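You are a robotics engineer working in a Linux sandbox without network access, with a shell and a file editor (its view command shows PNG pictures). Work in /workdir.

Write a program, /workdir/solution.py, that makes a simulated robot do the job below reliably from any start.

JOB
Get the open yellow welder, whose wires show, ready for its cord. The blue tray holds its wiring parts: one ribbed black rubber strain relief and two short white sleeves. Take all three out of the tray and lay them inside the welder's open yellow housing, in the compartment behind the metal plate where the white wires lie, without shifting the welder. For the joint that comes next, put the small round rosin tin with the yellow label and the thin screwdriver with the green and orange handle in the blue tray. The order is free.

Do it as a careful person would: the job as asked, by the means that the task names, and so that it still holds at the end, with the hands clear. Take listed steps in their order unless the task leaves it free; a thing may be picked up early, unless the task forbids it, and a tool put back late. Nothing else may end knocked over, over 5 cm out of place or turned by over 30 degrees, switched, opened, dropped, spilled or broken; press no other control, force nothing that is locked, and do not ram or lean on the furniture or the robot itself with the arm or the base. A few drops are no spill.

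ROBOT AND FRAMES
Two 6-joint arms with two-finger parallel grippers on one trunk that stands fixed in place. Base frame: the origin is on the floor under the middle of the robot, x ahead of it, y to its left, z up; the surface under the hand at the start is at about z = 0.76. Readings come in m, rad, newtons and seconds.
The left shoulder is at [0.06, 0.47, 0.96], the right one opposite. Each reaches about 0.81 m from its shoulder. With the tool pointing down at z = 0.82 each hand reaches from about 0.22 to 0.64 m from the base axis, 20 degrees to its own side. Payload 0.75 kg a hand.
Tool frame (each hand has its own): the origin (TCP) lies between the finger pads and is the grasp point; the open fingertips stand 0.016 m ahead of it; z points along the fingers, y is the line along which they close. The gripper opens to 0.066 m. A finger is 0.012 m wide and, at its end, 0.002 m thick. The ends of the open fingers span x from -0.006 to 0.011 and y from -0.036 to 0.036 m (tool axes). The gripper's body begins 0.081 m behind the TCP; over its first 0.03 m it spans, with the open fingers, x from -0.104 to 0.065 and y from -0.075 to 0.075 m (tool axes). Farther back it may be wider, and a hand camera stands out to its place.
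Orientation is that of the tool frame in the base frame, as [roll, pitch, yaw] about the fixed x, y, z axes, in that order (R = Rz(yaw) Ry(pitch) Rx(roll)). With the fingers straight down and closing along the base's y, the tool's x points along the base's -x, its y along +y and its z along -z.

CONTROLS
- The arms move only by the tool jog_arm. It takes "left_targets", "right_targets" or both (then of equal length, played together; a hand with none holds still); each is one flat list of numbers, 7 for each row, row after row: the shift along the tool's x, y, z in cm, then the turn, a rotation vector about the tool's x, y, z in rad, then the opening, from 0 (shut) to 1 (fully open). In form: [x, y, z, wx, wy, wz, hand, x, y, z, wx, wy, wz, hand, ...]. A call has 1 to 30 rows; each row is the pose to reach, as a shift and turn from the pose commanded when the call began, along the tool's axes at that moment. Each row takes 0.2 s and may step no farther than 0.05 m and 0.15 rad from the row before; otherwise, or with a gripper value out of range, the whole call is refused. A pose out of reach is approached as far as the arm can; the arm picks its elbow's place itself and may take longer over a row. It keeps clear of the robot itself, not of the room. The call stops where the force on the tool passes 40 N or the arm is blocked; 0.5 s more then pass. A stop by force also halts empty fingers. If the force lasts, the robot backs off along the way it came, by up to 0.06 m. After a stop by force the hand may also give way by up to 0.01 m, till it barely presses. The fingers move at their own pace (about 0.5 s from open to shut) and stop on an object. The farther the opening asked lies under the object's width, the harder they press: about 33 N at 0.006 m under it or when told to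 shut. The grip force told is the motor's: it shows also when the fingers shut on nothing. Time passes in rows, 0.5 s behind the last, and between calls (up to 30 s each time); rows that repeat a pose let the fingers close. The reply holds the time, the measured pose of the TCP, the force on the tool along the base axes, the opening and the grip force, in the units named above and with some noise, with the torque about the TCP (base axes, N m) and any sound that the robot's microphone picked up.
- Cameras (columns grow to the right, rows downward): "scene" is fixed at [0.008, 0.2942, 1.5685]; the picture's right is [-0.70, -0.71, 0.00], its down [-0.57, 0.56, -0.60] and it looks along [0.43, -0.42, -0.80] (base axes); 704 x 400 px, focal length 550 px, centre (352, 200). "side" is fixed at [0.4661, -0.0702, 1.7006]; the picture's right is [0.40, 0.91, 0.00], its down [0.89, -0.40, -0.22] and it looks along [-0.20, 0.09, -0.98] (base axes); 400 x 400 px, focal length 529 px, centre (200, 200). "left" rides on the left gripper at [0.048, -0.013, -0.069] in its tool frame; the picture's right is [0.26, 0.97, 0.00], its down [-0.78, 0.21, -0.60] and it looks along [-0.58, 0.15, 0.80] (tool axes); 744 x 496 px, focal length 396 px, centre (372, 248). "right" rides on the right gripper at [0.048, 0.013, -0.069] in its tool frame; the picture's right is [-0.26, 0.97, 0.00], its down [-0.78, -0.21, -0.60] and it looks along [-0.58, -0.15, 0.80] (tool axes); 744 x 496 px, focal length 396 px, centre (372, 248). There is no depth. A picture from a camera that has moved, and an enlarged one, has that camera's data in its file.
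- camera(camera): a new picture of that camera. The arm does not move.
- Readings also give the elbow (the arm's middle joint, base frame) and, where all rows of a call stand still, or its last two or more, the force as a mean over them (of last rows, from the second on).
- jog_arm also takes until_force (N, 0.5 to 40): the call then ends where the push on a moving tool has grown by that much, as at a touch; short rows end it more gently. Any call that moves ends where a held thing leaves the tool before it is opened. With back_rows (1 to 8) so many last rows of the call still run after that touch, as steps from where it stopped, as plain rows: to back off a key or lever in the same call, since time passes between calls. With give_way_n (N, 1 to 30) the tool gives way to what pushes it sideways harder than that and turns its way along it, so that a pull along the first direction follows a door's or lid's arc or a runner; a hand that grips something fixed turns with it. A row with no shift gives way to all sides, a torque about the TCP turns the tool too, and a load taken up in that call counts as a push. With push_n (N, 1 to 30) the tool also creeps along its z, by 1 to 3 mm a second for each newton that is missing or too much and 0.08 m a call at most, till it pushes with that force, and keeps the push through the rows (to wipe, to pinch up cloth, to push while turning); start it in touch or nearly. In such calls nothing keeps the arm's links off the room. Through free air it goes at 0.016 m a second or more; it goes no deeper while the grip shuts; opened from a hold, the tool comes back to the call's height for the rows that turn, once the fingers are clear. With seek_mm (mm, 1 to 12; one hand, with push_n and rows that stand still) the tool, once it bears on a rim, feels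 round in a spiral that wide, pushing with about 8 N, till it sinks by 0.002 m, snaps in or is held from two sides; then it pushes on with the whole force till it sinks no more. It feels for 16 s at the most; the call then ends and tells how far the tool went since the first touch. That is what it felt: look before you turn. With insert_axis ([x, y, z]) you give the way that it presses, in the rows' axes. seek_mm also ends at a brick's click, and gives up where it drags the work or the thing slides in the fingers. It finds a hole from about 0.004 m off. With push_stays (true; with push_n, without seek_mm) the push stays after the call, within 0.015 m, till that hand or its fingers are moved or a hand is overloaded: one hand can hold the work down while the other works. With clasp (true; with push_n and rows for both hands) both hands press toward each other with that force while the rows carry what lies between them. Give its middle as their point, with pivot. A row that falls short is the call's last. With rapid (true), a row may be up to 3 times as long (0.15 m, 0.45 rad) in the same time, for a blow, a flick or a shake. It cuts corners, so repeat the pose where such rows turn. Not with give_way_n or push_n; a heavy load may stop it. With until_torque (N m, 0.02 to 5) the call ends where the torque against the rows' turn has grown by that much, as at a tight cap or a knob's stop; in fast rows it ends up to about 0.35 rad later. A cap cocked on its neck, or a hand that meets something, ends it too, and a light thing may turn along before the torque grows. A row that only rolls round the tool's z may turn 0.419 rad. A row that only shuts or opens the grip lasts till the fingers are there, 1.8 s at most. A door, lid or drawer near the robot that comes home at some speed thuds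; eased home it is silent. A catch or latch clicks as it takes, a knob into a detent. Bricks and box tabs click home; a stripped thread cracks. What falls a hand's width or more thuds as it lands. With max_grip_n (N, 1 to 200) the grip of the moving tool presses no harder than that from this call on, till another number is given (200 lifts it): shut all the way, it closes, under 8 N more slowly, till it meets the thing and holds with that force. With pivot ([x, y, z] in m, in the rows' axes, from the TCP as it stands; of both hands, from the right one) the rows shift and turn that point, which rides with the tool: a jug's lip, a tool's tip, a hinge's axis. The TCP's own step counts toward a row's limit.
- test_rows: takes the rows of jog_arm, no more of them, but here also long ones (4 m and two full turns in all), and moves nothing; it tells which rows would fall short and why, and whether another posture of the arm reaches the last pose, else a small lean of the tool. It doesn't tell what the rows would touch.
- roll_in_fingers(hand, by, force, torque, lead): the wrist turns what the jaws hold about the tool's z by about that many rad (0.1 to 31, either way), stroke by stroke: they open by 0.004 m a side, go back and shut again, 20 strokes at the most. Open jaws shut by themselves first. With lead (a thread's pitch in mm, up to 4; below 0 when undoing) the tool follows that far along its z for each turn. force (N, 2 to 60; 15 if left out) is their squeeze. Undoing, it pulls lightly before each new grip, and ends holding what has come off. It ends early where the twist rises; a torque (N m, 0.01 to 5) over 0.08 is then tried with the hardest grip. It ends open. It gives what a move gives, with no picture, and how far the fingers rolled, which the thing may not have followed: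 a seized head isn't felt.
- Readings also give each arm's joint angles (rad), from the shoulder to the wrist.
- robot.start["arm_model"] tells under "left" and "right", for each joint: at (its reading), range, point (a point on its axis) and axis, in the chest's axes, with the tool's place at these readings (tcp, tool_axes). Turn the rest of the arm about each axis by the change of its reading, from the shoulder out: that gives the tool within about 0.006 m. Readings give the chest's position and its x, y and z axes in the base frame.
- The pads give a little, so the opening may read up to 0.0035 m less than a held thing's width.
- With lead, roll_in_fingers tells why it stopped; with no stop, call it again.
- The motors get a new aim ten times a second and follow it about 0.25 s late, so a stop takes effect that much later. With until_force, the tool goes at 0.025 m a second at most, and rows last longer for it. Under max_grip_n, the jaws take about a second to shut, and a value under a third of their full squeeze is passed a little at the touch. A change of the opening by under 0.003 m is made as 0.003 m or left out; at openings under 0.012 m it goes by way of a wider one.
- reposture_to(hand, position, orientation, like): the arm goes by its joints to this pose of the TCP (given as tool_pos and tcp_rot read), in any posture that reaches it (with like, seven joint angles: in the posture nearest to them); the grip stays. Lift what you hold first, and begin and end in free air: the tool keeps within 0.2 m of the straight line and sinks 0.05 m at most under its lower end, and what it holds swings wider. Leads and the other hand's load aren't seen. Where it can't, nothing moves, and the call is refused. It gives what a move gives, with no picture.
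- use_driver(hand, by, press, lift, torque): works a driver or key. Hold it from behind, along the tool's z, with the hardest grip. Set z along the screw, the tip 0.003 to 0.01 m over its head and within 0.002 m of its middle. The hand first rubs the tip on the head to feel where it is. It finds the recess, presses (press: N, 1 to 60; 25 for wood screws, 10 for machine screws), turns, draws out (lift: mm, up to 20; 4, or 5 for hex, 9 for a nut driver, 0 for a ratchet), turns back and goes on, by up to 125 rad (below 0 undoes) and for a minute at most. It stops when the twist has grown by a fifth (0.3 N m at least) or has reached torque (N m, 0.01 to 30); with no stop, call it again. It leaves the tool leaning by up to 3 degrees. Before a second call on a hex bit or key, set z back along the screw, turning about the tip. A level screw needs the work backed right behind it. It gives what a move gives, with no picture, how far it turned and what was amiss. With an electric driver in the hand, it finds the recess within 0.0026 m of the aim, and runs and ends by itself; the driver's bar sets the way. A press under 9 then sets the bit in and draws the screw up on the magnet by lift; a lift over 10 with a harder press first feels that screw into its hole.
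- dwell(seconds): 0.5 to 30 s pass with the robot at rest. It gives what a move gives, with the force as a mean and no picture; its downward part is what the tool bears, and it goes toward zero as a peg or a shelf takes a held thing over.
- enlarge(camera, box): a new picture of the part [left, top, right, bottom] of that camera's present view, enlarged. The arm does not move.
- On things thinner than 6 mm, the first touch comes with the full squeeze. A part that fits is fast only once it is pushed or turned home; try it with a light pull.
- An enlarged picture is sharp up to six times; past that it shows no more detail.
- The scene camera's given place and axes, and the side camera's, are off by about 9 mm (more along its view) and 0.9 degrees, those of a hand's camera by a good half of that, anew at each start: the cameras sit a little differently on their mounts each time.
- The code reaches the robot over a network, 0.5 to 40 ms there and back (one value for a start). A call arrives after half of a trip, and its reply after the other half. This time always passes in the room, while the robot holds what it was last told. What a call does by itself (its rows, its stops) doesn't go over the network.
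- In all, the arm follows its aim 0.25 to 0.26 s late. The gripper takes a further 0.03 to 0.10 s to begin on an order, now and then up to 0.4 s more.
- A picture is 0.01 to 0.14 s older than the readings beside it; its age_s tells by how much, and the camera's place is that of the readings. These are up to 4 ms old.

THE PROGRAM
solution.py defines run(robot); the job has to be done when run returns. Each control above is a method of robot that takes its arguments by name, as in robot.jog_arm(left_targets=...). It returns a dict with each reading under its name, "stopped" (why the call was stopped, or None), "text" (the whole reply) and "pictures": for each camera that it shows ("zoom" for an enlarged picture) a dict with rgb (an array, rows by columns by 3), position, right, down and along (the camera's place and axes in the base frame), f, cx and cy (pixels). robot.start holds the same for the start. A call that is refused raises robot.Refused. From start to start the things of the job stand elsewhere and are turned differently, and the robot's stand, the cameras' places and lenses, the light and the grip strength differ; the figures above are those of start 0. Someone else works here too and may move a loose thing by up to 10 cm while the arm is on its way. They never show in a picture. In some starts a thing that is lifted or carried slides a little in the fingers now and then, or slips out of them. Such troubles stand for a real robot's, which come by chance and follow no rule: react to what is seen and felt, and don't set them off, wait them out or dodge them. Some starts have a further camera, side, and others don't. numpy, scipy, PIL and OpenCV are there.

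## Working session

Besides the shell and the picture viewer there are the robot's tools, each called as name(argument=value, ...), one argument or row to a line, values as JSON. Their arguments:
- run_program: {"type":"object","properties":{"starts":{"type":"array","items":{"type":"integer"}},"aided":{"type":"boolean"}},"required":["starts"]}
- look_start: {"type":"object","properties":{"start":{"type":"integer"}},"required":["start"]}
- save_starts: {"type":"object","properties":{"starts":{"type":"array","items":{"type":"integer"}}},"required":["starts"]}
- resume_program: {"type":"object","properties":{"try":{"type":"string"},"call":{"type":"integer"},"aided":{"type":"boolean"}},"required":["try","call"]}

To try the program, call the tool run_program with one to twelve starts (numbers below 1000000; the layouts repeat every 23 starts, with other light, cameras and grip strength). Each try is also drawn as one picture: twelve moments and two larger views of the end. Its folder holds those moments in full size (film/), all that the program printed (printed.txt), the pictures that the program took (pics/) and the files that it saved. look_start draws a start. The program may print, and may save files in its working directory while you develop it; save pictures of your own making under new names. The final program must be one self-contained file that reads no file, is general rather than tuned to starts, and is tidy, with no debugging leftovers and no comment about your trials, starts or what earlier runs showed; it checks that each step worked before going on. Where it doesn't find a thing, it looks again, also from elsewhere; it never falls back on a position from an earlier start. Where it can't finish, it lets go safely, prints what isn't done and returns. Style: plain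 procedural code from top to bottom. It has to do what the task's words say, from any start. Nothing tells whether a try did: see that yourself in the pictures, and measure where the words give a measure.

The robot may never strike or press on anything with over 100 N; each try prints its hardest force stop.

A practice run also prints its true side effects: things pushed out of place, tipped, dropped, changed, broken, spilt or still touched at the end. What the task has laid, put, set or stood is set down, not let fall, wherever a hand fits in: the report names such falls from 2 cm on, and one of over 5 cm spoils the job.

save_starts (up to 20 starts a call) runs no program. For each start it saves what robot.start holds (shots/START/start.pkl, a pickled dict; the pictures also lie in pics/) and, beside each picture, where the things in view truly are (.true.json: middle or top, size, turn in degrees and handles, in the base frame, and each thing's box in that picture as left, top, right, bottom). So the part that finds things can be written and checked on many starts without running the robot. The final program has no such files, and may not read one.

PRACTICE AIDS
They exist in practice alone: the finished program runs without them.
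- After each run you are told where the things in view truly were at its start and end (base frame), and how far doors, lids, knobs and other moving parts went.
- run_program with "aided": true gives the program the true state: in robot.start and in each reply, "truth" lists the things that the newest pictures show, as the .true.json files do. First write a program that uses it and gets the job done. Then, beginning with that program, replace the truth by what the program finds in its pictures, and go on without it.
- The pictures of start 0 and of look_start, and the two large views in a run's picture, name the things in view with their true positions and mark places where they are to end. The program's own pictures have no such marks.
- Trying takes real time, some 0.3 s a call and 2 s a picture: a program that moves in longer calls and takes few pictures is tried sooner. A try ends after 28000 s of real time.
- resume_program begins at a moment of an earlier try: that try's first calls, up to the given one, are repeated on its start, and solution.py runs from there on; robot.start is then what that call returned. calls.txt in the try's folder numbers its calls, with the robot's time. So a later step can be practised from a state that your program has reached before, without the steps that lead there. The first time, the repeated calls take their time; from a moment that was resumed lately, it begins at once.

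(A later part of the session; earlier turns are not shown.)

```bash
cd /workdir && cat src/p2_calib.py src/p3_vision.py
```

```text
# ---------------------------------------------------------------- pictures

def eye_pose(arm, q, mount):
    """Place and axes of a hand's camera, and their derivative (turn, shift) by joints and mount."""
    p, R, J = forward(arm, q)
    place = p + R @ (arm['eye'] + mount[:3])
    by_joints = np.vstack([J[3:], J[:3] + np.cross(J[3:].T, place - p).T])
    by_mount = np.block([[np.zeros((3, 3)), R], [R, np.zeros((3, 3))]])
    return place, R @ rot(mount[3:]) @ arm['eye_axes'], by_joints, by_mount


def finger_points(gap, lengths):
    """Corners of both fingers' sections at these lengths back from the tips: [finger, length, corner, xyz]."""
    back = np.asarray(lengths, float)[:, None]
    wide = np.where([0, 0, 1, 1], 0.0057 + 0.19 * back, -0.0057 - 0.36 * back)
    across = gap / 2 + np.where([0, 1, 1, 0], 0.0026 + 0.47 * np.minimum(back, 0.054), 0.1 * back)
    return np.array([np.stack([wide, side * across, 0 * wide - back], -1) for side in (-1, 1)])


def update_view(view):
    """Sets a hand picture's camera pose and its mask of pixels that the fingers leave free."""
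    arm = view['arm']
    q = view['motors'] + arm['offsets']
    view['place'], view['axes'], _, _ = eye_pose(arm, q, arm['mount'])
    view['p'], view['R'], _ = forward(arm, q)
    free = np.full(view['rgb'].shape[:2], 255, np.uint8)
    for finger in finger_points(view['gap'], [0.0, 0.054, 0.066]):
        outline = project(view, view['p'] + finger.reshape(-1, 3) @ view['R'].T)
        cv2.fillConvexPoly(free, cv2.convexHull(outline.round().astype(np.int32)), 0)
    margin = 9 if arm['mount'].any() else 41
    view['free'] = cv2.erode(free, np.ones((margin, margin), np.uint8))
    return view


def snap(robot, arm):
    picture = robot.camera(camera=arm['hand'])['pictures'][arm['hand']]
    R = picture_axes(picture) @ arm['eye_axes'].T
    motors = inverse(arm, picture['position'] - R @ arm['eye'] + arm['lift'] * UP, R, arm['motors'])
    K = np.array([[picture['f'], 0, picture['cx'] - 0.5], [0, picture['f'], picture['cy'] - 0.5], [0, 0, 1]])
    return update_view({'arm': arm, 'rgb': picture['rgb'], 'K': K, 'gap': arm['gap'],
                        'motors': arm['motors'] if motors is None else motors})


def project(view, points):
    seen = (np.asarray(points) - view['place']) @ view['axes'] @ view['K'].T
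    return seen[..., :2] / np.maximum(seen[..., 2:], 1e-3)


def unproject(view, pixels, z):
    """Where the rays through these pixels meet the level z."""
    pixels = np.asarray(pixels, float)
    rays = np.concatenate([pixels, np.ones_like(pixels[..., :1])], -1) @ (view['axes'] @ np.linalg.inv(view['K'])).T
    return view['place'] + rays * (z - view['place'][2]) / np.minimum(rays[..., 2:], -1e-3)


def from_above(view, image, corner, cell, shape, z):
    """The image as a map of the level z, with rows along x and columns along y, and its mask of seen cells."""
    origin = np.r_[corner[:2], z] - view['place']
    H = view['K'] @ view['axes'].T @ np.c_[[0, cell, 0], [cell, 0, 0], origin]
    flags = cv2.WARP_INVERSE_MAP
    seen = cv2.warpPerspective(view['free'], H, shape[::-1], flags=flags | cv2.INTER_NEAREST) > 0
    seen &= H[2, 0] * np.arange(shape[1]) + H[2, 1] * np.arange(shape[0])[:, None] + H[2, 2] > 0.02
    return cv2.warpPerspective(image, H, shape[::-1], flags=flags | cv2.INTER_LINEAR), seen


def viewing_pose(arm, target, distance, yaw, outward=0.0, sideways=0.0):
    """Tool pose that shows the target ahead of the fingers, leaning outward as far as the reach needs."""
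    sight = arm['eye_axes'] @ unit([0.0, -0.3, 1.0])
    away = unit((target - arm['points'][1]) * [1, 1, 0])
    for lean in np.arange(outward, 0.9, 0.09):
        R = rot(np.cross(away, UP) * lean + away * sideways) @ pointing_down(yaw)
        p = target - R @ (arm['eye'] + distance * sight)
        if posture(arm, p, R) is not None:
            return p, R
    return None


# ---------------------------------------------------------------- self-calibration

def table_features(view):
    """SIFT features of the picture as seen from above: places on the table, pixels, descriptors."""
    cell, z = 0.0007, TABLE + 0.01
    corner = unproject(view, [view['K'][0, 2], 170], z)[:2] - 0.315
    grey = cv2.GaussianBlur(cv2.cvtColor(view['rgb'], cv2.COLOR_RGB2GRAY).astype(np.float32), (0, 0), 0.7)
    above, seen = from_above(view, 255 * (grey / 255) ** 0.65, corner, cell, (900, 900), z)
    above, sift = above.astype(np.uint8), cv2.SIFT_create(nfeatures=2500, contrastThreshold=0.01)
    found = sift.detect(above, cv2.erode(seen.astype(np.uint8), np.ones((13, 13), np.uint8)))
    spots = list({spot.pt: spot for spot in found if spot.size < 14}.values())
    for spot in spots:
        spot.angle = 0
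    spots, descriptors = sift.compute(above, spots)
    places = np.array([[*(corner + cell * np.array(spot.pt[::-1])), z] for spot in spots]).reshape(-1, 3)
    return places, project(view, places), descriptors


def feature_tracks(views):
    """Features that several pictures share, as arrays: picture number, point number, pixel."""
    features = [table_features(view) for view in views]
    parent = {}

    def root(key):
        while parent.setdefault(key, key) != key:
            key = parent[key]
        return key

    for i, (places_i, pixels_i, looks_i) in enumerate(features):
        for j, (places_j, pixels_j, looks_j) in enumerate(features[:i]):
            if min(len(places_i), len(places_j)) < 20:
                continue
            near = np.abs(places_i[:, None, 0] - places_j[:, 0]) < 0.06
            near &= np.abs(places_i[:, None, 1] - places_j[:, 1]) < 0.06
            pairs = cv2.BFMatcher().knnMatch(looks_i, looks_j, 2, mask=near.astype(np.uint8))
            pairs = np.array([(m[0].queryIdx, m[0].trainIdx) for m in pairs
                              if len(m) == 2 and m[0].distance < 0.75 * m[1].distance])
            if len(pairs) < 15:
                continue
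            _, agree = cv2.findEssentialMat(pixels_i[pairs[:, 0]], pixels_j[pairs[:, 1]], views[i]['K'],
                                            cv2.RANSAC, 0.999, 1.2)
            if agree is not None and agree.sum() >= 12:
                for a, b in pairs[agree[:, 0] > 0]:
                    parent[root((i, a))] = root((j, b))
    groups = {}
    for key in list(parent):
        groups.setdefault(root(key), []).append(key)
    tracks = [group for group in groups.values() if len({i for i, _ in group}) == len(group)]
    sightings = [(i, n, *features[i][1][k]) for n, track in enumerate(tracks) for i, k in track]
    sightings = np.array(sightings).reshape(-1, 4)
    return sightings[:, 0].astype(int), sightings[:, 1].astype(int), sightings[:, 2:]


def sum_by(index, values, count):
    total = np.zeros((count,) + values.shape[1:])
    np.add.at(total, index, values)
    return total


def calibrate(arms, views):
    """Bundle adjustment of both arms' joint offsets and camera mounts. True if it rests on enough points."""
    which, point, pixels = feature_tracks(views)
    if len(which) < 100:
        return False
    n, count = len(views), point.max() + 1
    places = np.array([unproject(views[i], pixel, TABLE + 0.01) for i, pixel in zip(which, pixels)])
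    X = sum_by(point, places, count) / np.bincount(point)[:, None]
    K = np.array([view['K'] for view in views])[which]
    # Unknowns: offsets and mount of each arm, the table's height, each picture's rounding of the joints.
    spread = np.r_[np.tile([0.01, 0.015, 0.015, 0.04, 0.04, 0.08] + [0.004] * 3 + [0.007] * 3, 2),
                   0.002, [0.0005] * 6 * n]
    x = np.zeros(len(spread))
    for round_ in range(36):
        G, eyes, axes = np.zeros((n, 6, len(x))), np.zeros((n, 3)), np.zeros((n, 3, 3))
        for i, view in enumerate(views):
            a, own = 12 * (view['arm'] is arms[1]), slice(25 + 6 * i, 31 + 6 * i)
            eyes[i], axes[i], by_joints, by_mount = eye_pose(view['arm'], view['motors'] + x[a:a + 6] + x[own],
                                                             x[a + 6:a + 12])
            G[i, :, a:a + 6], G[i, :, a + 6:a + 12], G[i, :, own], G[i, 5, 24] = by_joints, by_mount, by_joints, 1
        rays = X[point] - eyes[which] - x[24] * UP
        P = np.einsum('nij,nkj->nik', K, axes[which])
        seen = np.einsum('nij,nj->ni', P, rays)
        miss = seen[:, :2] / seen[:, 2:] - pixels
        by_point = (P[:, :2] - (miss + pixels)[:, :, None] * P[:, 2:]) / seen[:, 2:, None]
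        by_eye = np.concatenate([np.cross(by_point, rays[:, None]), -by_point], 2)
        weight = 4 / (1 + (miss ** 2).sum(1) / max(0.6, 25 * 0.75 ** round_) ** 2)
        H_point = sum_by(point, np.einsum('n,nai,naj->nij', weight, by_point, by_point), count) + 1e3 * np.eye(3)
        g_point = sum_by(point, np.einsum('n,nai,na->ni', weight, by_point, miss), count)
        if round_ >= 12:
            # Most points lie on the table top: those close to it are drawn onto it.
            height, width = X[:, 2] - TABLE, max(0.001, 0.006 * 0.85 ** (round_ - 12))
            pull = 1 / width ** 2 / (1 + (height / width) ** 2) ** 2
            H_point[:, 2, 2] += pull
            g_point[:, 2] += pull * height
        H_eye = sum_by(which, np.einsum('n,nai,naj->nij', weight, by_eye, by_eye), n)
        g_eye = sum_by(which, np.einsum('n,nai,na->ni', weight, by_eye, miss), n).ravel()
        cross = np.zeros((count, n, 6, 3))
        cross[point, which] = np.einsum('n,nai,naj->nij', weight, by_eye, by_point)
        cross, inverted = cross.reshape(count, 6 * n, 3), np.linalg.inv(H_point)
        reduced = -np.tensordot(cross @ inverted, cross, ([0, 2], [0, 2]))
        for i in range(n):
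            reduced[6 * i:6 * i + 6, 6 * i:6 * i + 6] += H_eye[i]
        G = G.reshape(6 * n, -1)
        gradient = G.T @ (g_eye - np.einsum('pij,pj->i', cross @ inverted, g_point)) + x / spread ** 2
        change = -np.linalg.solve(G.T @ reduced @ G + np.diag(spread ** -2.0), gradient)
        X -= np.einsum('pij,pj->pi', inverted, g_point + np.einsum('pij,i->pj', cross, G @ change))
        x += change
    for a, arm in zip((0, 12), arms):
        arm['offsets'], arm['mount'] = x[a:a + 6].copy(), x[a + 6:a + 12].copy()
        arm['points'], arm['tip'] = arm['points'] + x[24] * UP, arm['tip'] + x[24] * UP
        arm['lift'] += x[24]
        arm['p'], arm['R'], _ = forward(arm, arm['motors'] + arm['offsets'])
    for view in views:
        update_view(view)
    good = np.bincount(which, np.linalg.norm(miss, axis=1) < 1.2, minlength=n)
    DEBUG.update(x=x, good=good, X=X, miss=miss, cov=np.linalg.inv(G.T @ reduced @ G + np.diag(spread ** -2.0)))
    return all(sum(g >= 15 for g, view in zip(good, views) if view['arm'] is arm) >= 5 for arm in arms)


def survey(robot, arm, turn=0.0):
    """Pictures of the table from many wrist postures, for the calibration and for finding the things."""
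    views = []
    for x, y, distance, yaw, outward, sideways in [
            (0.42, 0.22, 0.36, 55, -15, 0), (0.44, 0.12, 0.25, 30, 10, 22), (0.42, 0.05, 0.36, -10, -10, -10),
            (0.46, 0.07, 0.22, -25, 25, -5), (0.41, 0.10, 0.22, -60, -12, 15), (0.46, 0.00, 0.30, -85, 5, -22),
            (0.43, 0.07, 0.23, -120, 20, 15), (0.44, 0.16, 0.33, -150, -15, 0)]:
        side = arm['side']
        pose = viewing_pose(arm, np.array([x, side * y, TABLE]), distance, side * np.radians(yaw) + turn,
                            np.radians(outward), side * np.radians(sideways))
        if pose is not None and move(robot, arm, [pose], step=0.04):
            views.append(snap(robot, arm))
    park(robot, arm)
    return views


# ---------------------------------------------------------------- shapes of the things

def block(x0, x1, y0, y1, z0, z1):
    return np.array([[x, y, z] for x in (x0, x1) for y in (y0, y1) for z in (z0, z1)])


def rod(*sections):
    """Outline points of a round body along x, from (x, radius) sections."""
    angles = np.arange(12) * np.pi / 6
    return np.array([[x, radius * np.cos(a), radius * np.sin(a)] for x, radius in sections for a in angles])


def disc(*sections):
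    """Outline points of an upright round body, from (z, radius) sections."""
    angles = np.arange(32) * np.pi / 16
    return np.array([[radius * np.cos(a), radius * np.sin(a), z] for z, radius in sections for a in angles])


def slab(half_x, half_y, radius, z):
    """Outline points of a level rectangle with round corners."""
    return np.array([[sx * (half_x - radius + radius * np.cos(a)), sy * (half_y - radius + radius * np.sin(a)), z]
                     for sx in (-1, 1) for sy in (-1, 1) for a in np.linspace(0, np.pi / 2, 4)])


def tilted(points):
    """Welder points, given from the plane of its rim, which rises toward the handle's end."""
    return np.asarray(points, float) @ rot([-0.12, 0, 0]).T + [0, 0, 0.0295]


# Each shape is a list of convex pieces with their colour. The welder's origin lies under the middle of
# its compartment, with y toward the metal plate; its foot points along -x. The tray is long along x.
# The round things have their origin on their axis, 'rest' above what they lie on.
SHAPES = {
    'tray': {'needs': 0.5, 'period': np.pi, 'level': 0.018, 'cell': 0.002, 'rest': 0.0, 'pieces': [
        ('blue', np.vstack([slab(0.0655, 0.0455, 0.01, 0.025), slab(0.0645, 0.044, 0.008, 0.0)]))]},
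    'welder': {'needs': 0.42, 'period': 2 * np.pi, 'level': 0.028, 'cell': 0.002, 'rest': 0.0, 'pieces': [
        ('yellow', tilted(np.vstack([slab(0.0595, 0.0232, 0.004, 0.0), slab(0.056, 0.022, 0.004, -0.016)]) - [0.029, 0, 0])),
        ('yellow', tilted(block(-0.0255, 0.0305, -0.0228, 0.025, -0.025, -0.002))),
        ('yellow', tilted([[0.017 * np.cos(a), y, -0.016 * np.sin(a)]
                           for y in (-0.122, -0.02) for a in np.linspace(0, np.pi, 7)]))], 'ignored': [
        tilted(block(-0.033, 0.033, 0.0235, 0.07, -0.02, 0.027)), tilted(block(-0.07, 0.018, -0.01, 0.01, 0.0, 0.0))]},
    'tin': {'needs': 0.55, 'period': 0.0, 'level': 0.021, 'cell': 0.002, 'rest': 0.0, 'pieces': [
        ('pale', disc((0.006, 0.028), (0.015, 0.032), (0.023, 0.0323)))]},
    'screwdriver': {'needs': 0.45, 'period': 2 * np.pi, 'level': 0.0, 'cell': 0.001, 'rest': 0.007, 'pieces': [
        ('green', rod((-0.066, 0.006), (-0.058, 0.0078), (-0.04, 0.0075), (-0.025, 0.0055))),
        ('orange', rod((-0.024, 0.0055), (-0.005, 0.004))),
        ('pale', rod((-0.004, 0.002), (0.069, 0.0018)))]},
    'sleeve': {'needs': 0.45, 'period': np.pi, 'level': 0.0, 'cell': 0.0007, 'rest': 0.0025, 'pieces': [
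        ('white', rod((-0.0125, 0.0025), (0.0125, 0.0025)))]},
    'strain relief': {'needs': 0.45, 'period': 2 * np.pi, 'level': 0.0, 'cell': 0.001, 'rest': 0.0075, 'pieces': [
        ('black', rod((-0.022, 0.0032), (0.002, 0.006), (0.007, 0.006))), ('black', rod((0.006, 0.0075), (0.009, 0.0075))),
        ('black', rod((0.009, 0.0038), (0.022, 0.0036)))]},
}
PARTS = {'sleeve': 2, 'strain relief': 1}
TRAY_FLOOR, TRAY_INSIDE = 0.0038, np.array([0.0615, 0.0415])
WORK_AREA = np.array([[0.2, -0.48], [0.62, 0.48]])


def thing_at(kind, p, yaw, pitch=0.0):
    return {'kind': kind, 'p': np.array(p, float), 'yaw': yaw, 'pitch': pitch}


def axes_of(thing):
    return rot([0, 0, thing['yaw']]) @ rot([0, -thing['pitch'], 0])


def to_world(thing, points):
    return thing['p'] + np.asarray(points) @ axes_of(thing).T


def to_local(thing, points):
    return (np.asarray(points) - thing['p']) @ axes_of(thing)


# ---------------------------------------------------------------- finding the things

def ramp(values, low, high):
    return np.clip((values - low) / (high - low), 0, 1)


def colour_cast(views):
    """A camera's colour cast, from the dark grey mat."""
    pixels = np.vstack([view['rgb'][view['free'] > 0][::7] for view in views]).astype(float) + 1
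    bright = pixels.mean(1)
    mat = (np.ptp(pixels, axis=1) < 0.35 * bright) & (bright < np.median(bright))
    cast = pixels[mat].mean(0)
    return (cast / cast.mean() / [0.98, 0.98, 1.04]).astype(np.float32)


def colour(view, name):
    """How well each pixel fits a colour, from -1 to 1, and 0 on the fingers."""
    if 'colours' not in view:
        rgb = cv2.GaussianBlur(view['rgb'].astype(np.float32), (0, 0), 0.7)
        clipped = ramp(rgb.min(2), 215, 245)[..., None]
        r, g, b = np.moveaxis(rgb / (view['arm']['cast'] * (1 - clipped) + clipped), 2, 0)
        top, low = np.maximum(np.maximum(r, g), b) + 8, np.minimum(np.minimum(r, g), b)
        mat = min(np.percentile(low[view['free'] > 0], 25), 70) + 6
        blue = ramp((b - r) / top, 0.11, 0.21) * ramp((b - g) / top, -0.02, 0.04)
        yellow = ramp((np.minimum(r, g) - b) / top, 0.15, 0.29) * ramp(g / r.clip(1), 0.6, 0.72) * ramp(top / mat, 1.6, 2.1)
        yellow = np.maximum(yellow, ramp(rgb[..., :2].min(2), 190, 220) * ramp(rgb[..., 0] - rgb[..., 2], -14, -4))
        neutral = (1 - ramp((b - r) / top, 0.07, 0.17)) * (1 - ramp((r - b) / top, 0.17, 0.31))
        # The black rubber differs from the black mat by its glints and edges.
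        without_glints = cv2.morphologyEx(low, cv2.MORPH_OPEN, np.ones((5, 5)))
        edges = cv2.morphologyEx(cv2.GaussianBlur(g, (0, 0), 0.8), cv2.MORPH_GRADIENT, np.ones((3, 3)))
        edges = cv2.morphologyEx(edges, cv2.MORPH_CLOSE, np.ones((7, 7)))
        rough = ramp(edges - np.percentile(edges[view['free'] > 0], 25), 2.5, 6.5)
        shares = {
            'blue': blue, 'yellow': yellow, 'white': neutral * ramp(low, 90, 130),
            'black': (1 - ramp(b - r, 24, 44)) * (1 - ramp(r - b, 40, 75)) * (1 - ramp(without_glints, 120, 170)) * rough,
            'pale': (1 - blue) * ramp(top / mat, 1.7, 2.3) * (1 - ramp((r - b) / top, 0.3, 0.45)),
            'green': ramp((g - r) / top, 0.12, 0.24) * ramp((g - b) / top, -0.02, 0.05),
            'orange': ramp((r - b) / top, 0.2, 0.35) * ramp((r - g) / top, 0.06, 0.16)}
        view['colours'] = {key: np.where(view['free'] > 0, 2 * share - 1, 0).astype(np.float32)
                           for key, share in shares.items()}
    return view['colours'][name]


def paint(shape, outlines):
    """Mask of the union of the convex hulls of these sets of pixels."""
    mask = np.zeros(shape, np.uint8)
    for outline in outlines:
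        cv2.fillConvexPoly(mask, cv2.convexHull((outline * 16).round().astype(np.int32)), 1, shift=4)
    return mask


def candidates(kind, views, z, low, high, allowed):
    """The allowed poses between the corners low and high at which the views, seen from above, best show a shape."""
    shape = SHAPES[kind]
    cell, pieces = shape['cell'], shape['pieces']
    radius = int(max(np.linalg.norm(points[:, :2], axis=1).max() for _, points in pieces) / cell) + 6
    corner, size = low - radius * cell, tuple(((high - low) / cell).astype(int) + 2 * radius)
    maps = {}
    for name in {name for name, _ in pieces}:
        seen = [from_above(view, colour(view, name), corner, cell, size, z + shape['level']) for view in views]
        maps[name] = sum(image * mask for image, mask in seen) / np.maximum(sum(mask for _, mask in seen), 1)
    best, yaws = np.full(size, -9.0, np.float32), np.zeros(size)
    for yaw in np.arange(0, max(shape['period'], 0.01), min(0.26, 6.0 / radius)):
        score = 0
        for name, image in maps.items():
            inside = paint((2 * radius + 1,) * 2, [(points @ rot([0, 0, yaw]).T)[:, 1::-1] / cell + radius
                                                   for own, points in pieces if own == name])
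            around = cv2.dilate(inside, np.ones((11, 11))) - cv2.dilate(inside, np.ones((3, 3)))
            template = (inside / inside.sum() - around / around.sum()) / 2 / len(maps)
            score = score + cv2.filter2D(image.astype(np.float32), -1, template, borderType=cv2.BORDER_CONSTANT)
        yaws[score > best] = yaw
        best = np.maximum(best, score)
    best, yaws, found = best[radius:-radius, radius:-radius].copy(), yaws[radius:-radius, radius:-radius], []
    rows, columns = np.indices(best.shape) * cell
    best[~allowed(np.stack([low[0] + rows, low[1] + columns, z + 0 * rows], -1))] = -9
    while len(found) < (5 if kind in PARTS else 2) and best.max() > 0.3:
        i, j = np.unravel_index(best.argmax(), best.shape)
        found.append(thing_at(kind, [*(low + cell * np.array([i, j])), z], yaws[i, j]))
        for along in np.linspace(-0.7, 0.7, 9) * radius:
            centre = np.array([i, j]) + along * heading(yaws[i, j])[:2]
            cv2.circle(best, centre[::-1].astype(int).tolist(), radius // 4, -9, -1)
    return found


def outlines(thing, view):
    """The thing's silhouette in a picture: a part of the picture, and a mask in it for each colour."""
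    shape = SHAPES[thing['kind']]
    pieces = [(name, project(view, to_world(thing, points)).clip(-2000, 2000)) for name, points in shape['pieces']]
    pixels, size = np.vstack([pixels for _, pixels in pieces]), np.array(view['free'].shape[::-1])
    low = np.clip(pixels.min(0) - 14, 0, size - 2).astype(int)
    high = np.clip(pixels.max(0) + 15, low + 1, size).astype(int)
    ignored = paint((high - low)[::-1], [project(view, to_world(thing, points)).clip(-2000, 2000) - low
                                         for points in shape.get('ignored', [])])
    masks = {name: paint(ignored.shape, [pixels - low for own, pixels in pieces if own == name]) & ~ignored
             for name in {name for name, _ in pieces}}
    return (slice(low[1], high[1]), slice(low[0], high[0])), masks


def overlap(thing, views):
    return sum(float(np.vdot(colour(view, name)[part], mask)) for view in views
               for part, masks in [outlines(thing, view)] for name, mask in masks.items())


def fit(thing, views, leaning=False):
    """The pose near a guess at which the shape covers its colours best. A leaning thing may also rise and pitch."""
    kind, shape = thing['kind'], SHAPES[thing['kind']]
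    radius = max(np.linalg.norm(points[:, :2], axis=1).max() for _, points in shape['pieces'])
    ways = np.diag([1.0, 1.0, 1.0, 1.5 / radius, 1.5 / radius])[[True, True, leaning, shape['period'] > 0, leaning]]
    pose, step, best = np.r_[thing['p'], thing['yaw'], thing['pitch']], 2 * shape['cell'], overlap(thing, views)
    while step > 0.00015:
        trials = pose + step * np.vstack([ways, -ways])
        scores = [overlap(thing_at(kind, trial[:3], *trial[3:]), views) for trial in trials]
        if max(scores) > best:
            pose, best = trials[np.argmax(scores)], max(scores)
        else:
            step /= 2
    return rate(thing_at(kind, pose[:3], wrap(pose[3]), pose[4]), views)


def rate(thing, views):
    """Adds how much better a thing's colours fit inside its outline than around it, and the most of it in view."""
    corners = np.vstack([points for _, points in SHAPES[thing['kind']]['pieces']])
    inner, sums = to_world(thing, (corners + corners[:, None]).reshape(-1, 3) / 2), np.zeros(4)
    thing['seen'] = 0.0
    for view in views:
        part, masks = outlines(thing, view)
        free = view['free'][part] > 0
        for name, mask in masks.items():
            around = (cv2.dilate(mask, np.ones((21, 21))) - cv2.dilate(mask, np.ones((7, 7)))) * free
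            share = (colour(view, name)[part] + 1) / 2
            sums += np.vdot(share, mask * free), (mask * free).sum(), np.vdot(share, around), around.sum()
        columns, rows = np.clip(project(view, inner), -1, view['free'].shape[::-1]).astype(int).T + 1
        thing['seen'] = max(thing['seen'], np.mean(np.pad(view['free'], 1)[rows, columns] > 0))
    thing['match'] = sums[0] / max(sums[1], 1) - sums[2] / max(sums[3], 1)
    return thing


def is_seen(thing):
    return thing['match'] > SHAPES[thing['kind']]['needs'] and thing['seen'] > 0.6


def in_tray(world, points, margin=0.0):
    return (np.abs(to_local(world['tray'], points)[..., :2]) < TRAY_INSIDE - margin).all(-1)


def in_housing(world, points):
    x, y, _ = np.moveaxis(to_local(world['welder'], points), -1, 0)
    return (np.abs(x + 0.029) < 0.058) & (np.abs(y) < 0.0215)


def in_compartment(world, point):
    return in_housing(world, point) and to_local(world['welder'], point)[0] > -0.021


def support(world, points):
    """Height of the table, or of the floor or rim of the tray or the housing, under these points."""
    height = np.full(np.shape(points)[:-1], TABLE)
    if 'tray' in world:
        height = np.where(in_tray(world, points, -0.0035), TABLE + 0.025, height)
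        height = np.where(in_tray(world, points), TABLE + TRAY_FLOOR, height)
    if 'welder' in world:
        x, y, _ = np.moveaxis(to_local(world['welder'], points), -1, 0)
        floor = TABLE + np.where(x < -0.025, 0.0145, 0.0097) - 0.12 * y
        height = np.where(in_housing(world, points), floor, height)
    return height


def on_free_table(world, points):
    """True where the points lie beside the large things."""
    x, y, _ = np.moveaxis(to_local(world['welder'], points), -1, 0)
    covered = (np.abs(x) < np.where(y > 0, 0.037, 0.018)) & (np.abs(y - 0.028) < 0.152)
    covered |= (np.abs(x + 0.029) < 0.061) & (np.abs(y) < 0.025) | in_tray(world, points, -0.005)
    near, _ = cKDTree(balls_of([world[kind] for kind in ('tin', 'screwdriver') if kind in world])[:, :2]).query(points[..., :2])
    return ~covered & (near > 0.009)


def in_work_area(world, points):
    return ((points[..., :2] > WORK_AREA[0]) & (points[..., :2] < WORK_AREA[1])).all(-1)


def locate(guess, views, world):
    """Fits a thing at the height of what it lies on. The screwdriver is too long to lie flat in the tray."""
    kind, p = guess['kind'], guess['p']
    if kind == 'screwdriver' and 'tray' in world and in_tray(world, to_world(guess, [-0.035, 0, 0]), -0.005):
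        return fit(thing_at(kind, [*p[:2], TABLE + 0.02], guess['yaw'], 0.15), views, leaning=True)
    level = TABLE if kind in ('tray', 'welder', 'screwdriver') else support(world, p)
    return fit(thing_at(kind, [*p[:2], level + SHAPES[kind]['rest']], guess['yaw']), views)


def find(kind, views, world, centre, span, allowed=in_work_area):
    """The things of a kind that the views show at allowed places within span of the centre, the best match first."""
    shape, found = SHAPES[kind], []
    low, high = np.maximum(centre[:2] - span, WORK_AREA[0]), np.minimum(centre[:2] + span, WORK_AREA[1])
    for guess in candidates(kind, views, centre[2] + shape['rest'], low, high, partial(allowed, world)):
        thing = locate(guess, views, world)
        if shape['period'] > np.pi and kind != 'screwdriver':
            thing = max(thing, fit(dict(thing, yaw=thing['yaw'] + np.pi), views), key=lambda way: way['match'])
        if is_seen(thing) and allowed(world, thing['p']):
            found.append(thing)
    found.sort(key=lambda thing: -thing['match'])
    apart = 0.004 if kind == 'sleeve' else 0.03
    return [thing for i, thing in enumerate(found)
            if all(np.linalg.norm(thing['p'] - other['p']) > apart for other in found[:i])]


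def through(view, rim):
    """The view with all blanked but what it shows through an opening with this rim."""
    free = view['free'] * paint(view['free'].shape, [project(view, rim).clip(-2000, 2000)])
    return dict(view, free=free, colours={name: colour(view, name) * (free > 0) for name in ('white', 'black')})


def parts_in_tray(views, world):
    tray = world['tray']
    views = [through(view, to_world(tray, slab(*TRAY_INSIDE, 0.006, 0.025))) for view in views]
    return [part for kind in PARTS for part in find(kind, views, world, tray['p'] + TRAY_FLOOR * UP, 0.075, in_tray)]


def parts_in_housing(views, world):
    """The wiring parts in the welder's foot and compartment, as far as they can be told from its wires."""
    welder = world['welder']
    views = [through(view, to_world(welder, tilted(slab(0.0575, 0.021, 0.003, 0.0) - [0.029, 0, 0]))) for view in views]
    middle = to_world(welder, [-0.029, 0, 0.013])
    parts = [part for kind in PARTS for part in find(kind, views, world, middle, 0.065, in_housing)]
    return [part for part in parts if stands_out(part, views)
            and (to_local(welder, part['p'])[0] < -0.009 or abs(np.sin(part['yaw'] - welder['yaw'])) < 0.7)]


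def parts_on_table(views, world, kind, centre):
    """Wiring parts on the free table. Two views must agree, as things beyond its edge can look alike."""
    parts = find(kind, views, world, np.r_[centre[:2], TABLE], 0.13, on_free_table)
    return [part for part in parts if stands_out(part, views)
            and sum(is_seen(rate(dict(part), [view])) for view in views) > 1]


def stands_out(part, views):
    """False for what is rather a piece of a long edge or stripe."""
    length = np.ptp(BALLS[part['kind']][:, 0]) + 0.006
    beyond = [rate(dict(part, p=to_world(part, [way * length, 0, 0])), views) for way in (-1, 1)]
    return max(thing['match'] for thing in beyond) < 0.6 * part['match']
```

```bash
cd /workdir && cat src/p4_plan.py
```

```text
# ---------------------------------------------------------------- room for the hand

def chain(knots, spacing=0.002):
    """Balls (x, y, z, radius) along a line through such knots."""
    knots = np.array(knots, float)
    way = np.r_[0, np.cumsum(np.linalg.norm(np.diff(knots[:, :3], axis=0), axis=1))]
    steps = np.linspace(0, way[-1], int(way[-1] / spacing) + 2)
    return np.stack([np.interp(steps, way, column) for column in knots.T], 1)


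def wall(corners, low, high, radius):
    return np.vstack([chain([[x, y, z, radius] for x, y in corners], 0.0025)
                      for z in np.linspace(low, high - radius, int((high - low) / 0.003) + 1)])


def welder_balls():
    shell = [(-0.0155, -0.022), (-0.087, -0.022), (-0.087, 0.022), (0.029, 0.022), (0.029, -0.022),
             (0.0155, -0.022), (0.0155, -0.121), (-0.0155, -0.121), (-0.0155, -0.022)]
    heater = [(-0.032, 0.033), (-0.032, 0.08), (-0.018, 0.176), (0.018, 0.176), (0.032, 0.08), (0.032, 0.033)]
    wires = [[(-0.008, 0.0225, 0.006), (-0.001, 0.014, 0.006), (0, 0.008, 0.006), (-0.004, -0.004, 0.003), (-0.006, -0.016, 0)],
             [(0.007, 0.0225, 0.006), (0.012, 0.008, 0.006), (0.009, 0, 0.004), (-0.001, -0.016, 0)]]
    posts = [(-0.0065, -0.0135), (0.0075, -0.0125), (0.0205, 0.001), (-0.08, 0.0165), (-0.08, -0.0145)]
    ribs = [(-0.007, -0.0075), (0.007, -0.011)]
    balls = np.vstack([wall(shell, -0.018, 0, 0.0013), wall([(-0.031, 0.029), (0.031, 0.029)], -0.02, 0.024, 0.003),
                       wall(heater, -0.008, 0.013, 0.002)]
                      + [wall([(-0.085, y), (-0.0265, y)], -0.016, top, 0.001) for y, top in ribs]
                      + [chain([[*point, 0.002] for point in wire]) for wire in wires]
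                      + [chain([[x, y, -0.016, 0.003], [x, y, -0.004, 0.003]]) for x, y in posts])
    return np.c_[tilted(balls[:, :3]), balls[:, 3]]


BALLS = {
    'tray': wall((TRAY_INSIDE + 0.00175) * [(1, 1), (1, -1), (-1, -1), (-1, 1), (1, 1)], 0.003, 0.025, 0.00175),
    'welder': welder_balls(),
    'tin': np.vstack([np.c_[disc((z, radius)), [0.004] * 32] for z, radius in
                      [(0.004, 0.026), (0.011, 0.026), (0.019, 0.029), (0.019, 0.022), (0.019, 0.015), (0.019, 0.008)]]),
    'screwdriver': chain([[-0.062, 0, 0, 0.0075], [-0.04, 0, 0, 0.008], [-0.025, 0, 0, 0.006], [-0.008, 0, 0, 0.0045],
                          [-0.002, 0, 0, 0.002], [0.0675, 0, 0, 0.002]]),
    'sleeve': chain([[-0.0105, 0, 0, 0.0025], [0.0105, 0, 0, 0.0025]]),
    'strain relief': chain([[-0.019, 0, 0, 0.004], [-0.002, 0, 0, 0.0062], [0.0055, 0, 0, 0.008],
                            [0.012, 0, 0, 0.0045], [0.018, 0, 0, 0.0043]])}


def balls_of(things):
    return np.vstack([np.zeros((0, 4))] + [np.c_[to_world(thing, BALLS[thing['kind']][:, :3]), BALLS[thing['kind']][:, 3]]
                                           for thing in things])


def obstacles(world, but):
    return balls_of([thing for kind, thing in world.items() if kind in SHAPES and kind != but])


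def gap_to_box(*excesses):
    """Distance to a box-like body from how far a point lies beyond each pair of its faces."""
    return np.sqrt(sum(np.maximum(e, 0) ** 2 for e in excesses)) + np.minimum(np.maximum.reduce(excesses), 0)


def hand_room(p, R, shut, opened, balls):
    """For many poses, the least room between the balls and the hand while its gap goes from shut to opened."""
    balls = balls[np.linalg.norm(balls[:, :2] - p[:, :2].mean(0), axis=1) < np.where(balls[:, 2] > TABLE + 0.03, 0.16, 0.085)]
    room = np.full(len(p), 0.02)
    shut, opened = np.broadcast_to(shut, room.shape), np.broadcast_to(opened, room.shape)
    for part in np.array_split(np.arange(len(p)), len(p) // 200 + 1) if len(balls) else []:
        x, y, z = np.moveaxis(((balls[:, :3] - p[part, None]) @ R[part]).astype(np.float32), 2, 0)
        y, back = np.abs(y), -z
        finger = gap_to_box(np.maximum(0.98 * (x - 0.0057 - 0.19 * back), 0.94 * (-x - 0.0057 - 0.36 * back)),
                            np.maximum(0.9 * (y - opened[part, None] / 2 - 0.0026 - 0.47 * np.minimum(back, 0.054)),
                                       shut[part, None] / 2 + 0.1 * back - y), z)
        body = np.minimum(gap_to_box(np.abs(x + 0.025) - 0.085, y - 0.075 + 0.04 * (np.abs(x) > 0.035), 0.097 - back),
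                          gap_to_box(np.abs(x - 0.048) - 0.018, y - 0.035, 0.074 - back))
        room[part] = np.minimum((np.minimum(finger, body) - balls[:, 3]).min(1), 0.02)
    return room


def load_room(points, radii, balls):
    """For many poses of a held thing's balls, the least room to the other balls."""
    if not len(balls):
        return np.full(len(points), 0.02)
    distance, nearest = cKDTree(balls[:, :3]).query(points)
    return (distance - balls[nearest, 3] - radii).min(-1)


def lack(value, wanted):
    """The square of what a length lacks, in millimetres."""
    return np.maximum(1000 * (wanted - value), 0) ** 2


def combinations(*choices):
    return [column.ravel() for column in np.meshgrid(*choices, indexing='ij')]


def cheapest(arm, cost, p, R):
    """Index and cost of the cheapest pose that the arm reaches with ease; the cost is infinite if there is none."""
    share = stretch(arm, p, R)
    cost = np.where(share < MAX_STRETCH - 0.004, cost + 60 * np.maximum(share - 0.91, 0), np.inf)
    for i in np.argsort(cost)[:400]:
        if np.isfinite(cost[i]) and posture(arm, p[i], R[i]) is not None:
            return i, cost[i]
    return 0, np.inf


# ---------------------------------------------------------------- choosing grasps

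# Places along a round thing's axis at which to grip it, as (x, width there), and the lean that suits it.
# A part that is held by its rear end with a leaning hand can be passed in under the welder's wires.
GRIPS = {
    'sleeve': ([(x, 0.005) for x in (-0.008, -0.005, -0.002, 0.002, 0.005, 0.008)], 0.5),
    'strain relief': ([(-0.015, 0.009), (-0.008, 0.011), (0.0045, 0.015), (0.017, 0.0085)], 0.6),
    'screwdriver': ([(-0.042, 0.016), (-0.034, 0.016)], 0.0)}


def grasp_room(p, R, gap, balls):
    """Room around an open hand. Nothing else may stand between its fingers."""
    return hand_room(p, R, -FULL_GAP, gap, balls)


def plan_rod_grasp(arm, thing, world, others, turns=(0, np.pi)):
    """The best grasp across a lying round thing."""
    kind, (grips, best_lean) = thing['kind'], GRIPS[thing['kind']]
    rest = SHAPES[kind]['rest']
    grip, turn, skew, lean, roll, spare, aside = combinations(
        range(len(grips)), turns, [-0.25, 0, 0.25], [-0.2, 0, 0.2, 0.35, 0.5, 0.6],
        [0] if kind == 'sleeve' else [-0.4, -0.2, 0, 0.2, 0.4], [0.004, 0.006], [-0.0025, 0, 0.0025])
    x, width = np.array(grips)[grip].T
    gap, R = width + 2 * spare, pointing_down(thing['yaw'] + turn + skew, lean, roll)
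    p = to_world(thing, np.c_[x, aside, 0 * x])
    # The fingertips' lowest corner goes down to the floor beside a sleeve, and nearly so beside the others.
    floor = 0.0 if kind == 'sleeve' else 0.003
    p[:, 2] += 0.0057 * np.abs(R[:, 2, 0]) + (gap / 2 + 0.0026) * np.abs(R[:, 2, 1]) + floor - rest
    bite = rest - floor - (gap / 2 + 0.0026) * np.abs(R[:, 2, 1])
    ahead = -x * np.cos(turn)
    cost = (lack(grasp_room(p, R, gap, obstacles(world, kind)), 0.003)
            + 0.15 * lack(grasp_room(p, R, gap, balls_of(others)), 0.003)
            + 0.25 * lack(spare - np.abs(aside) - 0.006 * np.abs(skew), 0.006) + 2 * lack(bite, 0.0025)
            + 8 * np.abs(lean - best_lean) + 3 * np.abs(roll) + 4 * np.abs(skew) + 100 * np.abs(aside))
    if kind in PARTS:
        cost += 300 * (ahead.max() - ahead)
    if kind == 'sleeve':
        cost += lack(0.0125 - np.abs(ahead + 0.0045 * np.sign(lean)), 0.006)
    i, cost = cheapest(arm, cost, p, R)
    return {'cost': cost, 'p': p[i], 'R': R[i], 'gap': gap[i], 'width': width[i], 'way': np.zeros(3), 'across': True}


def plan_end_grasp(arm, thing, world, others):
    """The best grasp of a wiring part by its two ends, for one that lies along a wall."""
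    length = 0.025 if thing['kind'] == 'sleeve' else 0.044
    turn, lean, aside, along, spare = combinations([-np.pi / 2, np.pi / 2], np.arange(-0.25, 0.5, 0.08),
                                                   np.arange(-0.005, 0.0051, 0.001), [-0.002, 0, 0.002], [0.004, 0.006])
    gap, R = length + 2 * spare, pointing_down(thing['yaw'] + turn, lean)
    p = to_world(thing, np.c_[along, aside, 0 * aside])
    p[:, 2] += 0.0057 * np.abs(R[:, 2, 0]) - SHAPES[thing['kind']]['rest']
    x, _, z = np.einsum('ni,nij->jn', thing['p'] - p, R)
    cost = (lack(grasp_room(p, R, gap, obstacles(world, thing['kind'])), 0.002)
            + 0.15 * lack(grasp_room(p, R, gap, balls_of(others)), 0.003)
            + 0.25 * lack(spare - np.abs(along), 0.005) + lack(-z, 0.002) + 0.7 * lack(0.0057 - np.abs(x), 0.003) + 10)
    i, cost = cheapest(arm, cost, p, R)
    return {'cost': cost, 'p': p[i], 'R': R[i], 'gap': gap[i], 'width': length, 'way': np.zeros(3), 'across': False}


def plan_tin_grasp(arm, thing, world):
    """The lid is as wide as the open hand, so the fingers come down beside its middle and slide in low."""
    yaw, lean, way, height = combinations(np.arange(-np.pi, np.pi, np.pi / 12), [0.0, 0.15, 0.3, 0.45], [-1, 1], [0.006, 0.01])
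    R = pointing_down(yaw, lean)
    p = thing['p'] + height[:, None] * UP
    ways = (0.019 + 0.01 * np.abs(lean))[:, None] * way[:, None] * np.c_[np.cos(yaw), np.sin(yaw), 0 * yaw]
    balls = obstacles(world, 'tin')
    room = np.minimum(grasp_room(p, R, FULL_GAP, balls), grasp_room(p - ways, R, FULL_GAP, balls))
    cost = 0.4 * lack(room, 0.006) + 6 * np.abs(lean - 0.15) + 0.5 * np.abs(yaw) + 1.5 * (way < 0) + 200 * height
    i, cost = cheapest(arm, cost, p, R)
    return {'cost': cost, 'p': p[i], 'R': R[i], 'gap': FULL_GAP, 'width': 0.0655, 'way': ways[i], 'across': False}


def plan_grasp(arm, thing, world, others):
    if thing['kind'] == 'tin':
        return plan_tin_grasp(arm, thing, world)
    if thing['kind'] == 'screwdriver':
        # Which way round the hand takes it decides how well the arm can lay it in the tray.
        grasps = [plan_rod_grasp(arm, thing, world, others, [turn]) for turn in (0, np.pi)]
        return min(grasps, key=lambda grasp: grasp['cost'] + plan_tray(
            arm, held_by(thing, grasp['p'], grasp['R'], True, grasp['width']), world, others)['cost'])
    return min(plan_rod_grasp(arm, thing, world, others), plan_end_grasp(arm, thing, world, others),
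               key=lambda grasp: grasp['cost'])


def held_by(thing, p, R, across, width):
    """A thing's middle and axes in the tool frame once the fingers have centred it, and the gap that frees it."""
    centre, axes = (thing['p'] - p) @ R, R.T @ axes_of(thing)
    if across:
        along = unit(axes[:, 0] * [1, 0, 1])
        up = np.cross(along, [0, 1, 0])
        up *= np.sign(up @ axes[:, 2])
        axes = np.c_[along, np.cross(up, along), up]
    release = min(width + 0.0025, FULL_GAP)
    return {'kind': thing['kind'], 'centre': centre * [1, 0, 1], 'axes': axes, 'across': across, 'width': width,
            'release': release, 'swing': np.clip(release + OVERSHOOT, 0.013, FULL_GAP),
            'back': {'cost': 0.0, 'p': p + 0.001 * UP, 'R': R, 'way': np.zeros(3)}}


# ---------------------------------------------------------------- choosing where to set down

def set_down_poses(held, world, R, spots, height):
    """Tool positions that hold a thing over the spots, this high above its support, and its balls there."""
    balls = BALLS[held['kind']]
    points = spots[:, None] + np.einsum('nij,kj->nki', R, balls[:, :3] @ held['axes'].T)
    rise = height - (points[..., 2] - balls[:, 3] - support(world, points)).min(1)
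    return spots + rise[:, None] * UP - R @ held['centre'], points + rise[:, None, None] * UP


def plan_compartment(arm, held, world):
    """The best way to lay a part in the compartment: down beside the wires, then in under them."""
    welder, radii = world['welder'], BALLS[held['kind']][:, 3]
    inward, balls = heading(welder['yaw']), balls_of([welder])
    balls = balls[np.linalg.norm(balls[:, :2] - welder['p'][:2] + 0.025 * inward[:2], axis=1) < 0.042]
    yaw, lean, roll, x, y, height = combinations(
        [-0.3, -0.15, 0, 0.15], [0.1, 0.2, 0.3, 0.4, 0.5, 0.6, 0.7], [-0.12, 0, 0.12], np.arange(-0.015, -0.002, 0.003),
        [-0.004, -0.002, 0, 0.002, 0.004], [0.003, 0.005, 0.007, 0.009, 0.011])
    R = pointing_down(welder['yaw'] + yaw, lean, roll)
    p, points = set_down_poses(held, world, R, to_world(welder, np.c_[x, y, 0 * x]), height)
    tips = p[:, None] + finger_points(held['swing'], [0.0]).reshape(-1, 3) @ R.transpose(0, 2, 1)
    cost = (0.5 * lack(hand_room(p, R, held['width'], held['swing'], balls), 0.005) + 0.03 * lack(x, -0.002)
            + lack((tips[..., 2] - support(world, tips)).min(1), 0.0035) + 100 * height + np.abs(yaw) + np.abs(roll))
    rough = np.where(stretch(arm, p, R) < MAX_STRETCH, cost + 0.6 * lack(load_room(points, radii, balls), 0.0045), np.inf)
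    best, slope = combinations(np.argsort(rough)[:400], [0.0, 0.2, 0.4])
    cost, p, R, points = cost[best], p[best], R[best], points[best]
    way = np.maximum((to_local(welder, points)[..., 0] + radii).max(1) + 0.013, 0)[:, None] * (inward - slope[:, None] * UP)
    room, hand, over = np.full((3, len(p)), np.inf)
    for share in (0, 0.2, 0.45, 0.7, 1):
        load = points - share * way[:, None]
        room = np.minimum(room, load_room(load, radii, balls))
        hand = np.minimum(hand, hand_room(p - share * way, R, held['width'], held['width'], balls))
        over = np.minimum(over, (load[..., 2] - radii - support(world, load)).min(1))
    i, cost = cheapest(arm, cost + 0.6 * lack(room, 0.0045) + 0.5 * lack(hand, 0.004) + lack(over, 0.0035) + slope, p, R)
    return {'cost': cost, 'p': p[i], 'R': R[i], 'way': way[i]}


def plan_tray(arm, held, world, others):
    """The best way to set a thing down in the tray."""
    kind, tray, radii = held['kind'], world['tray'], BALLS[held['kind']][:, 3]
    far = np.sign(to_local(tray, tray['p'] + [1, 0, 0])[1])
    if kind == 'tin':
        lean = np.arctan2(-held['axes'][0, 2], -held['axes'][2, 2])
        yaw, lean, roll, x, y, height = combinations(
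            np.pi / 2 + np.add.outer([0, np.pi], [-0.3, 0, 0.3]).ravel(), lean + np.array([0, 0.1, 0.2]), [-0.12, 0, 0.12],
            np.arange(-0.02, 0.021, 0.002), -far * np.array([0.003, 0.0045, 0.006]), [0.0005])
    elif kind == 'screwdriver':
        yaw, lean, roll, x, y, height = combinations(
            np.add.outer([0, np.pi], np.arange(-0.3, 0.31, 0.075)).ravel(), [-0.3, -0.15, 0, 0.15, 0.3], [-0.4, -0.2, 0, 0.2, 0.4],
            [-0.014, -0.011, 0.011, 0.014], np.outer([-1, 1], np.arange(0.022, 0.036, 0.002)).ravel(), [0.001])
    else:
        yaw, lean, roll, x, y, height = combinations(
            np.arange(0, 2 * np.pi, np.pi / 4), np.arange(-0.25, 0.65, 0.12), [0],
            np.arange(-0.03, 0.031, 0.01), [-0.01, 0, 0.01], [0.0015])
    R = pointing_down(tray['yaw'] + yaw, lean, roll)
    p, points = set_down_poses(held, world, R, to_world(tray, np.c_[x, y, 0 * x]), height)
    axes = R @ held['axes']
    balls, neighbours = obstacles(world, kind), balls_of(others)
    room = np.minimum(load_room(points + 0.002 * UP, radii, balls), load_room(points, radii, neighbours))
    cost = lack(hand_room(p, R, held['width'], held['swing'], np.vstack([balls, neighbours])), 0.0025) + lack(room, 0.0025) + 2 * np.abs(roll)
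    if kind == 'tin':
        cost += 0.02 * lack(np.abs(x), 0.03) + 0.1 * lack(np.abs(y), 0.007) + 300 * (1 - axes[:, 2, 2])
        cost += 2.0 * (to_world(tray, np.c_[x, y, 0 * x])[:, 1] < tray['p'][1])
    elif kind == 'screwdriver':
        fall = points[:, 0, 2] - radii[0] - TABLE - TRAY_FLOOR
        cost += 0.04 * lack(-fall, -0.002) + 200 * np.abs(y) + 20 * (1 - in_tray(world, points).mean(1)) + 50 * ~in_tray(world, points[:, 0])
    else:
        cost += 100 * np.hypot(x, y) + 30 * axes[:, 2, 0] ** 2 + 0.02 * lack(room, 0.015)
    i, cost = cheapest(arm, cost, p, R)
    return {'cost': cost, 'p': p[i], 'R': R[i], 'way': np.zeros(3)}


def let_go_at(held, world, p, R):
    """Where a held thing comes to lie when it is let go at this pose."""
    centre, along = p + R @ held['centre'], R @ held['axes'][:, 0]
    centre[2] = support(world, centre) + SHAPES[held['kind']]['rest']
    return thing_at(held['kind'], centre, np.arctan2(along[1], along[0]))
```

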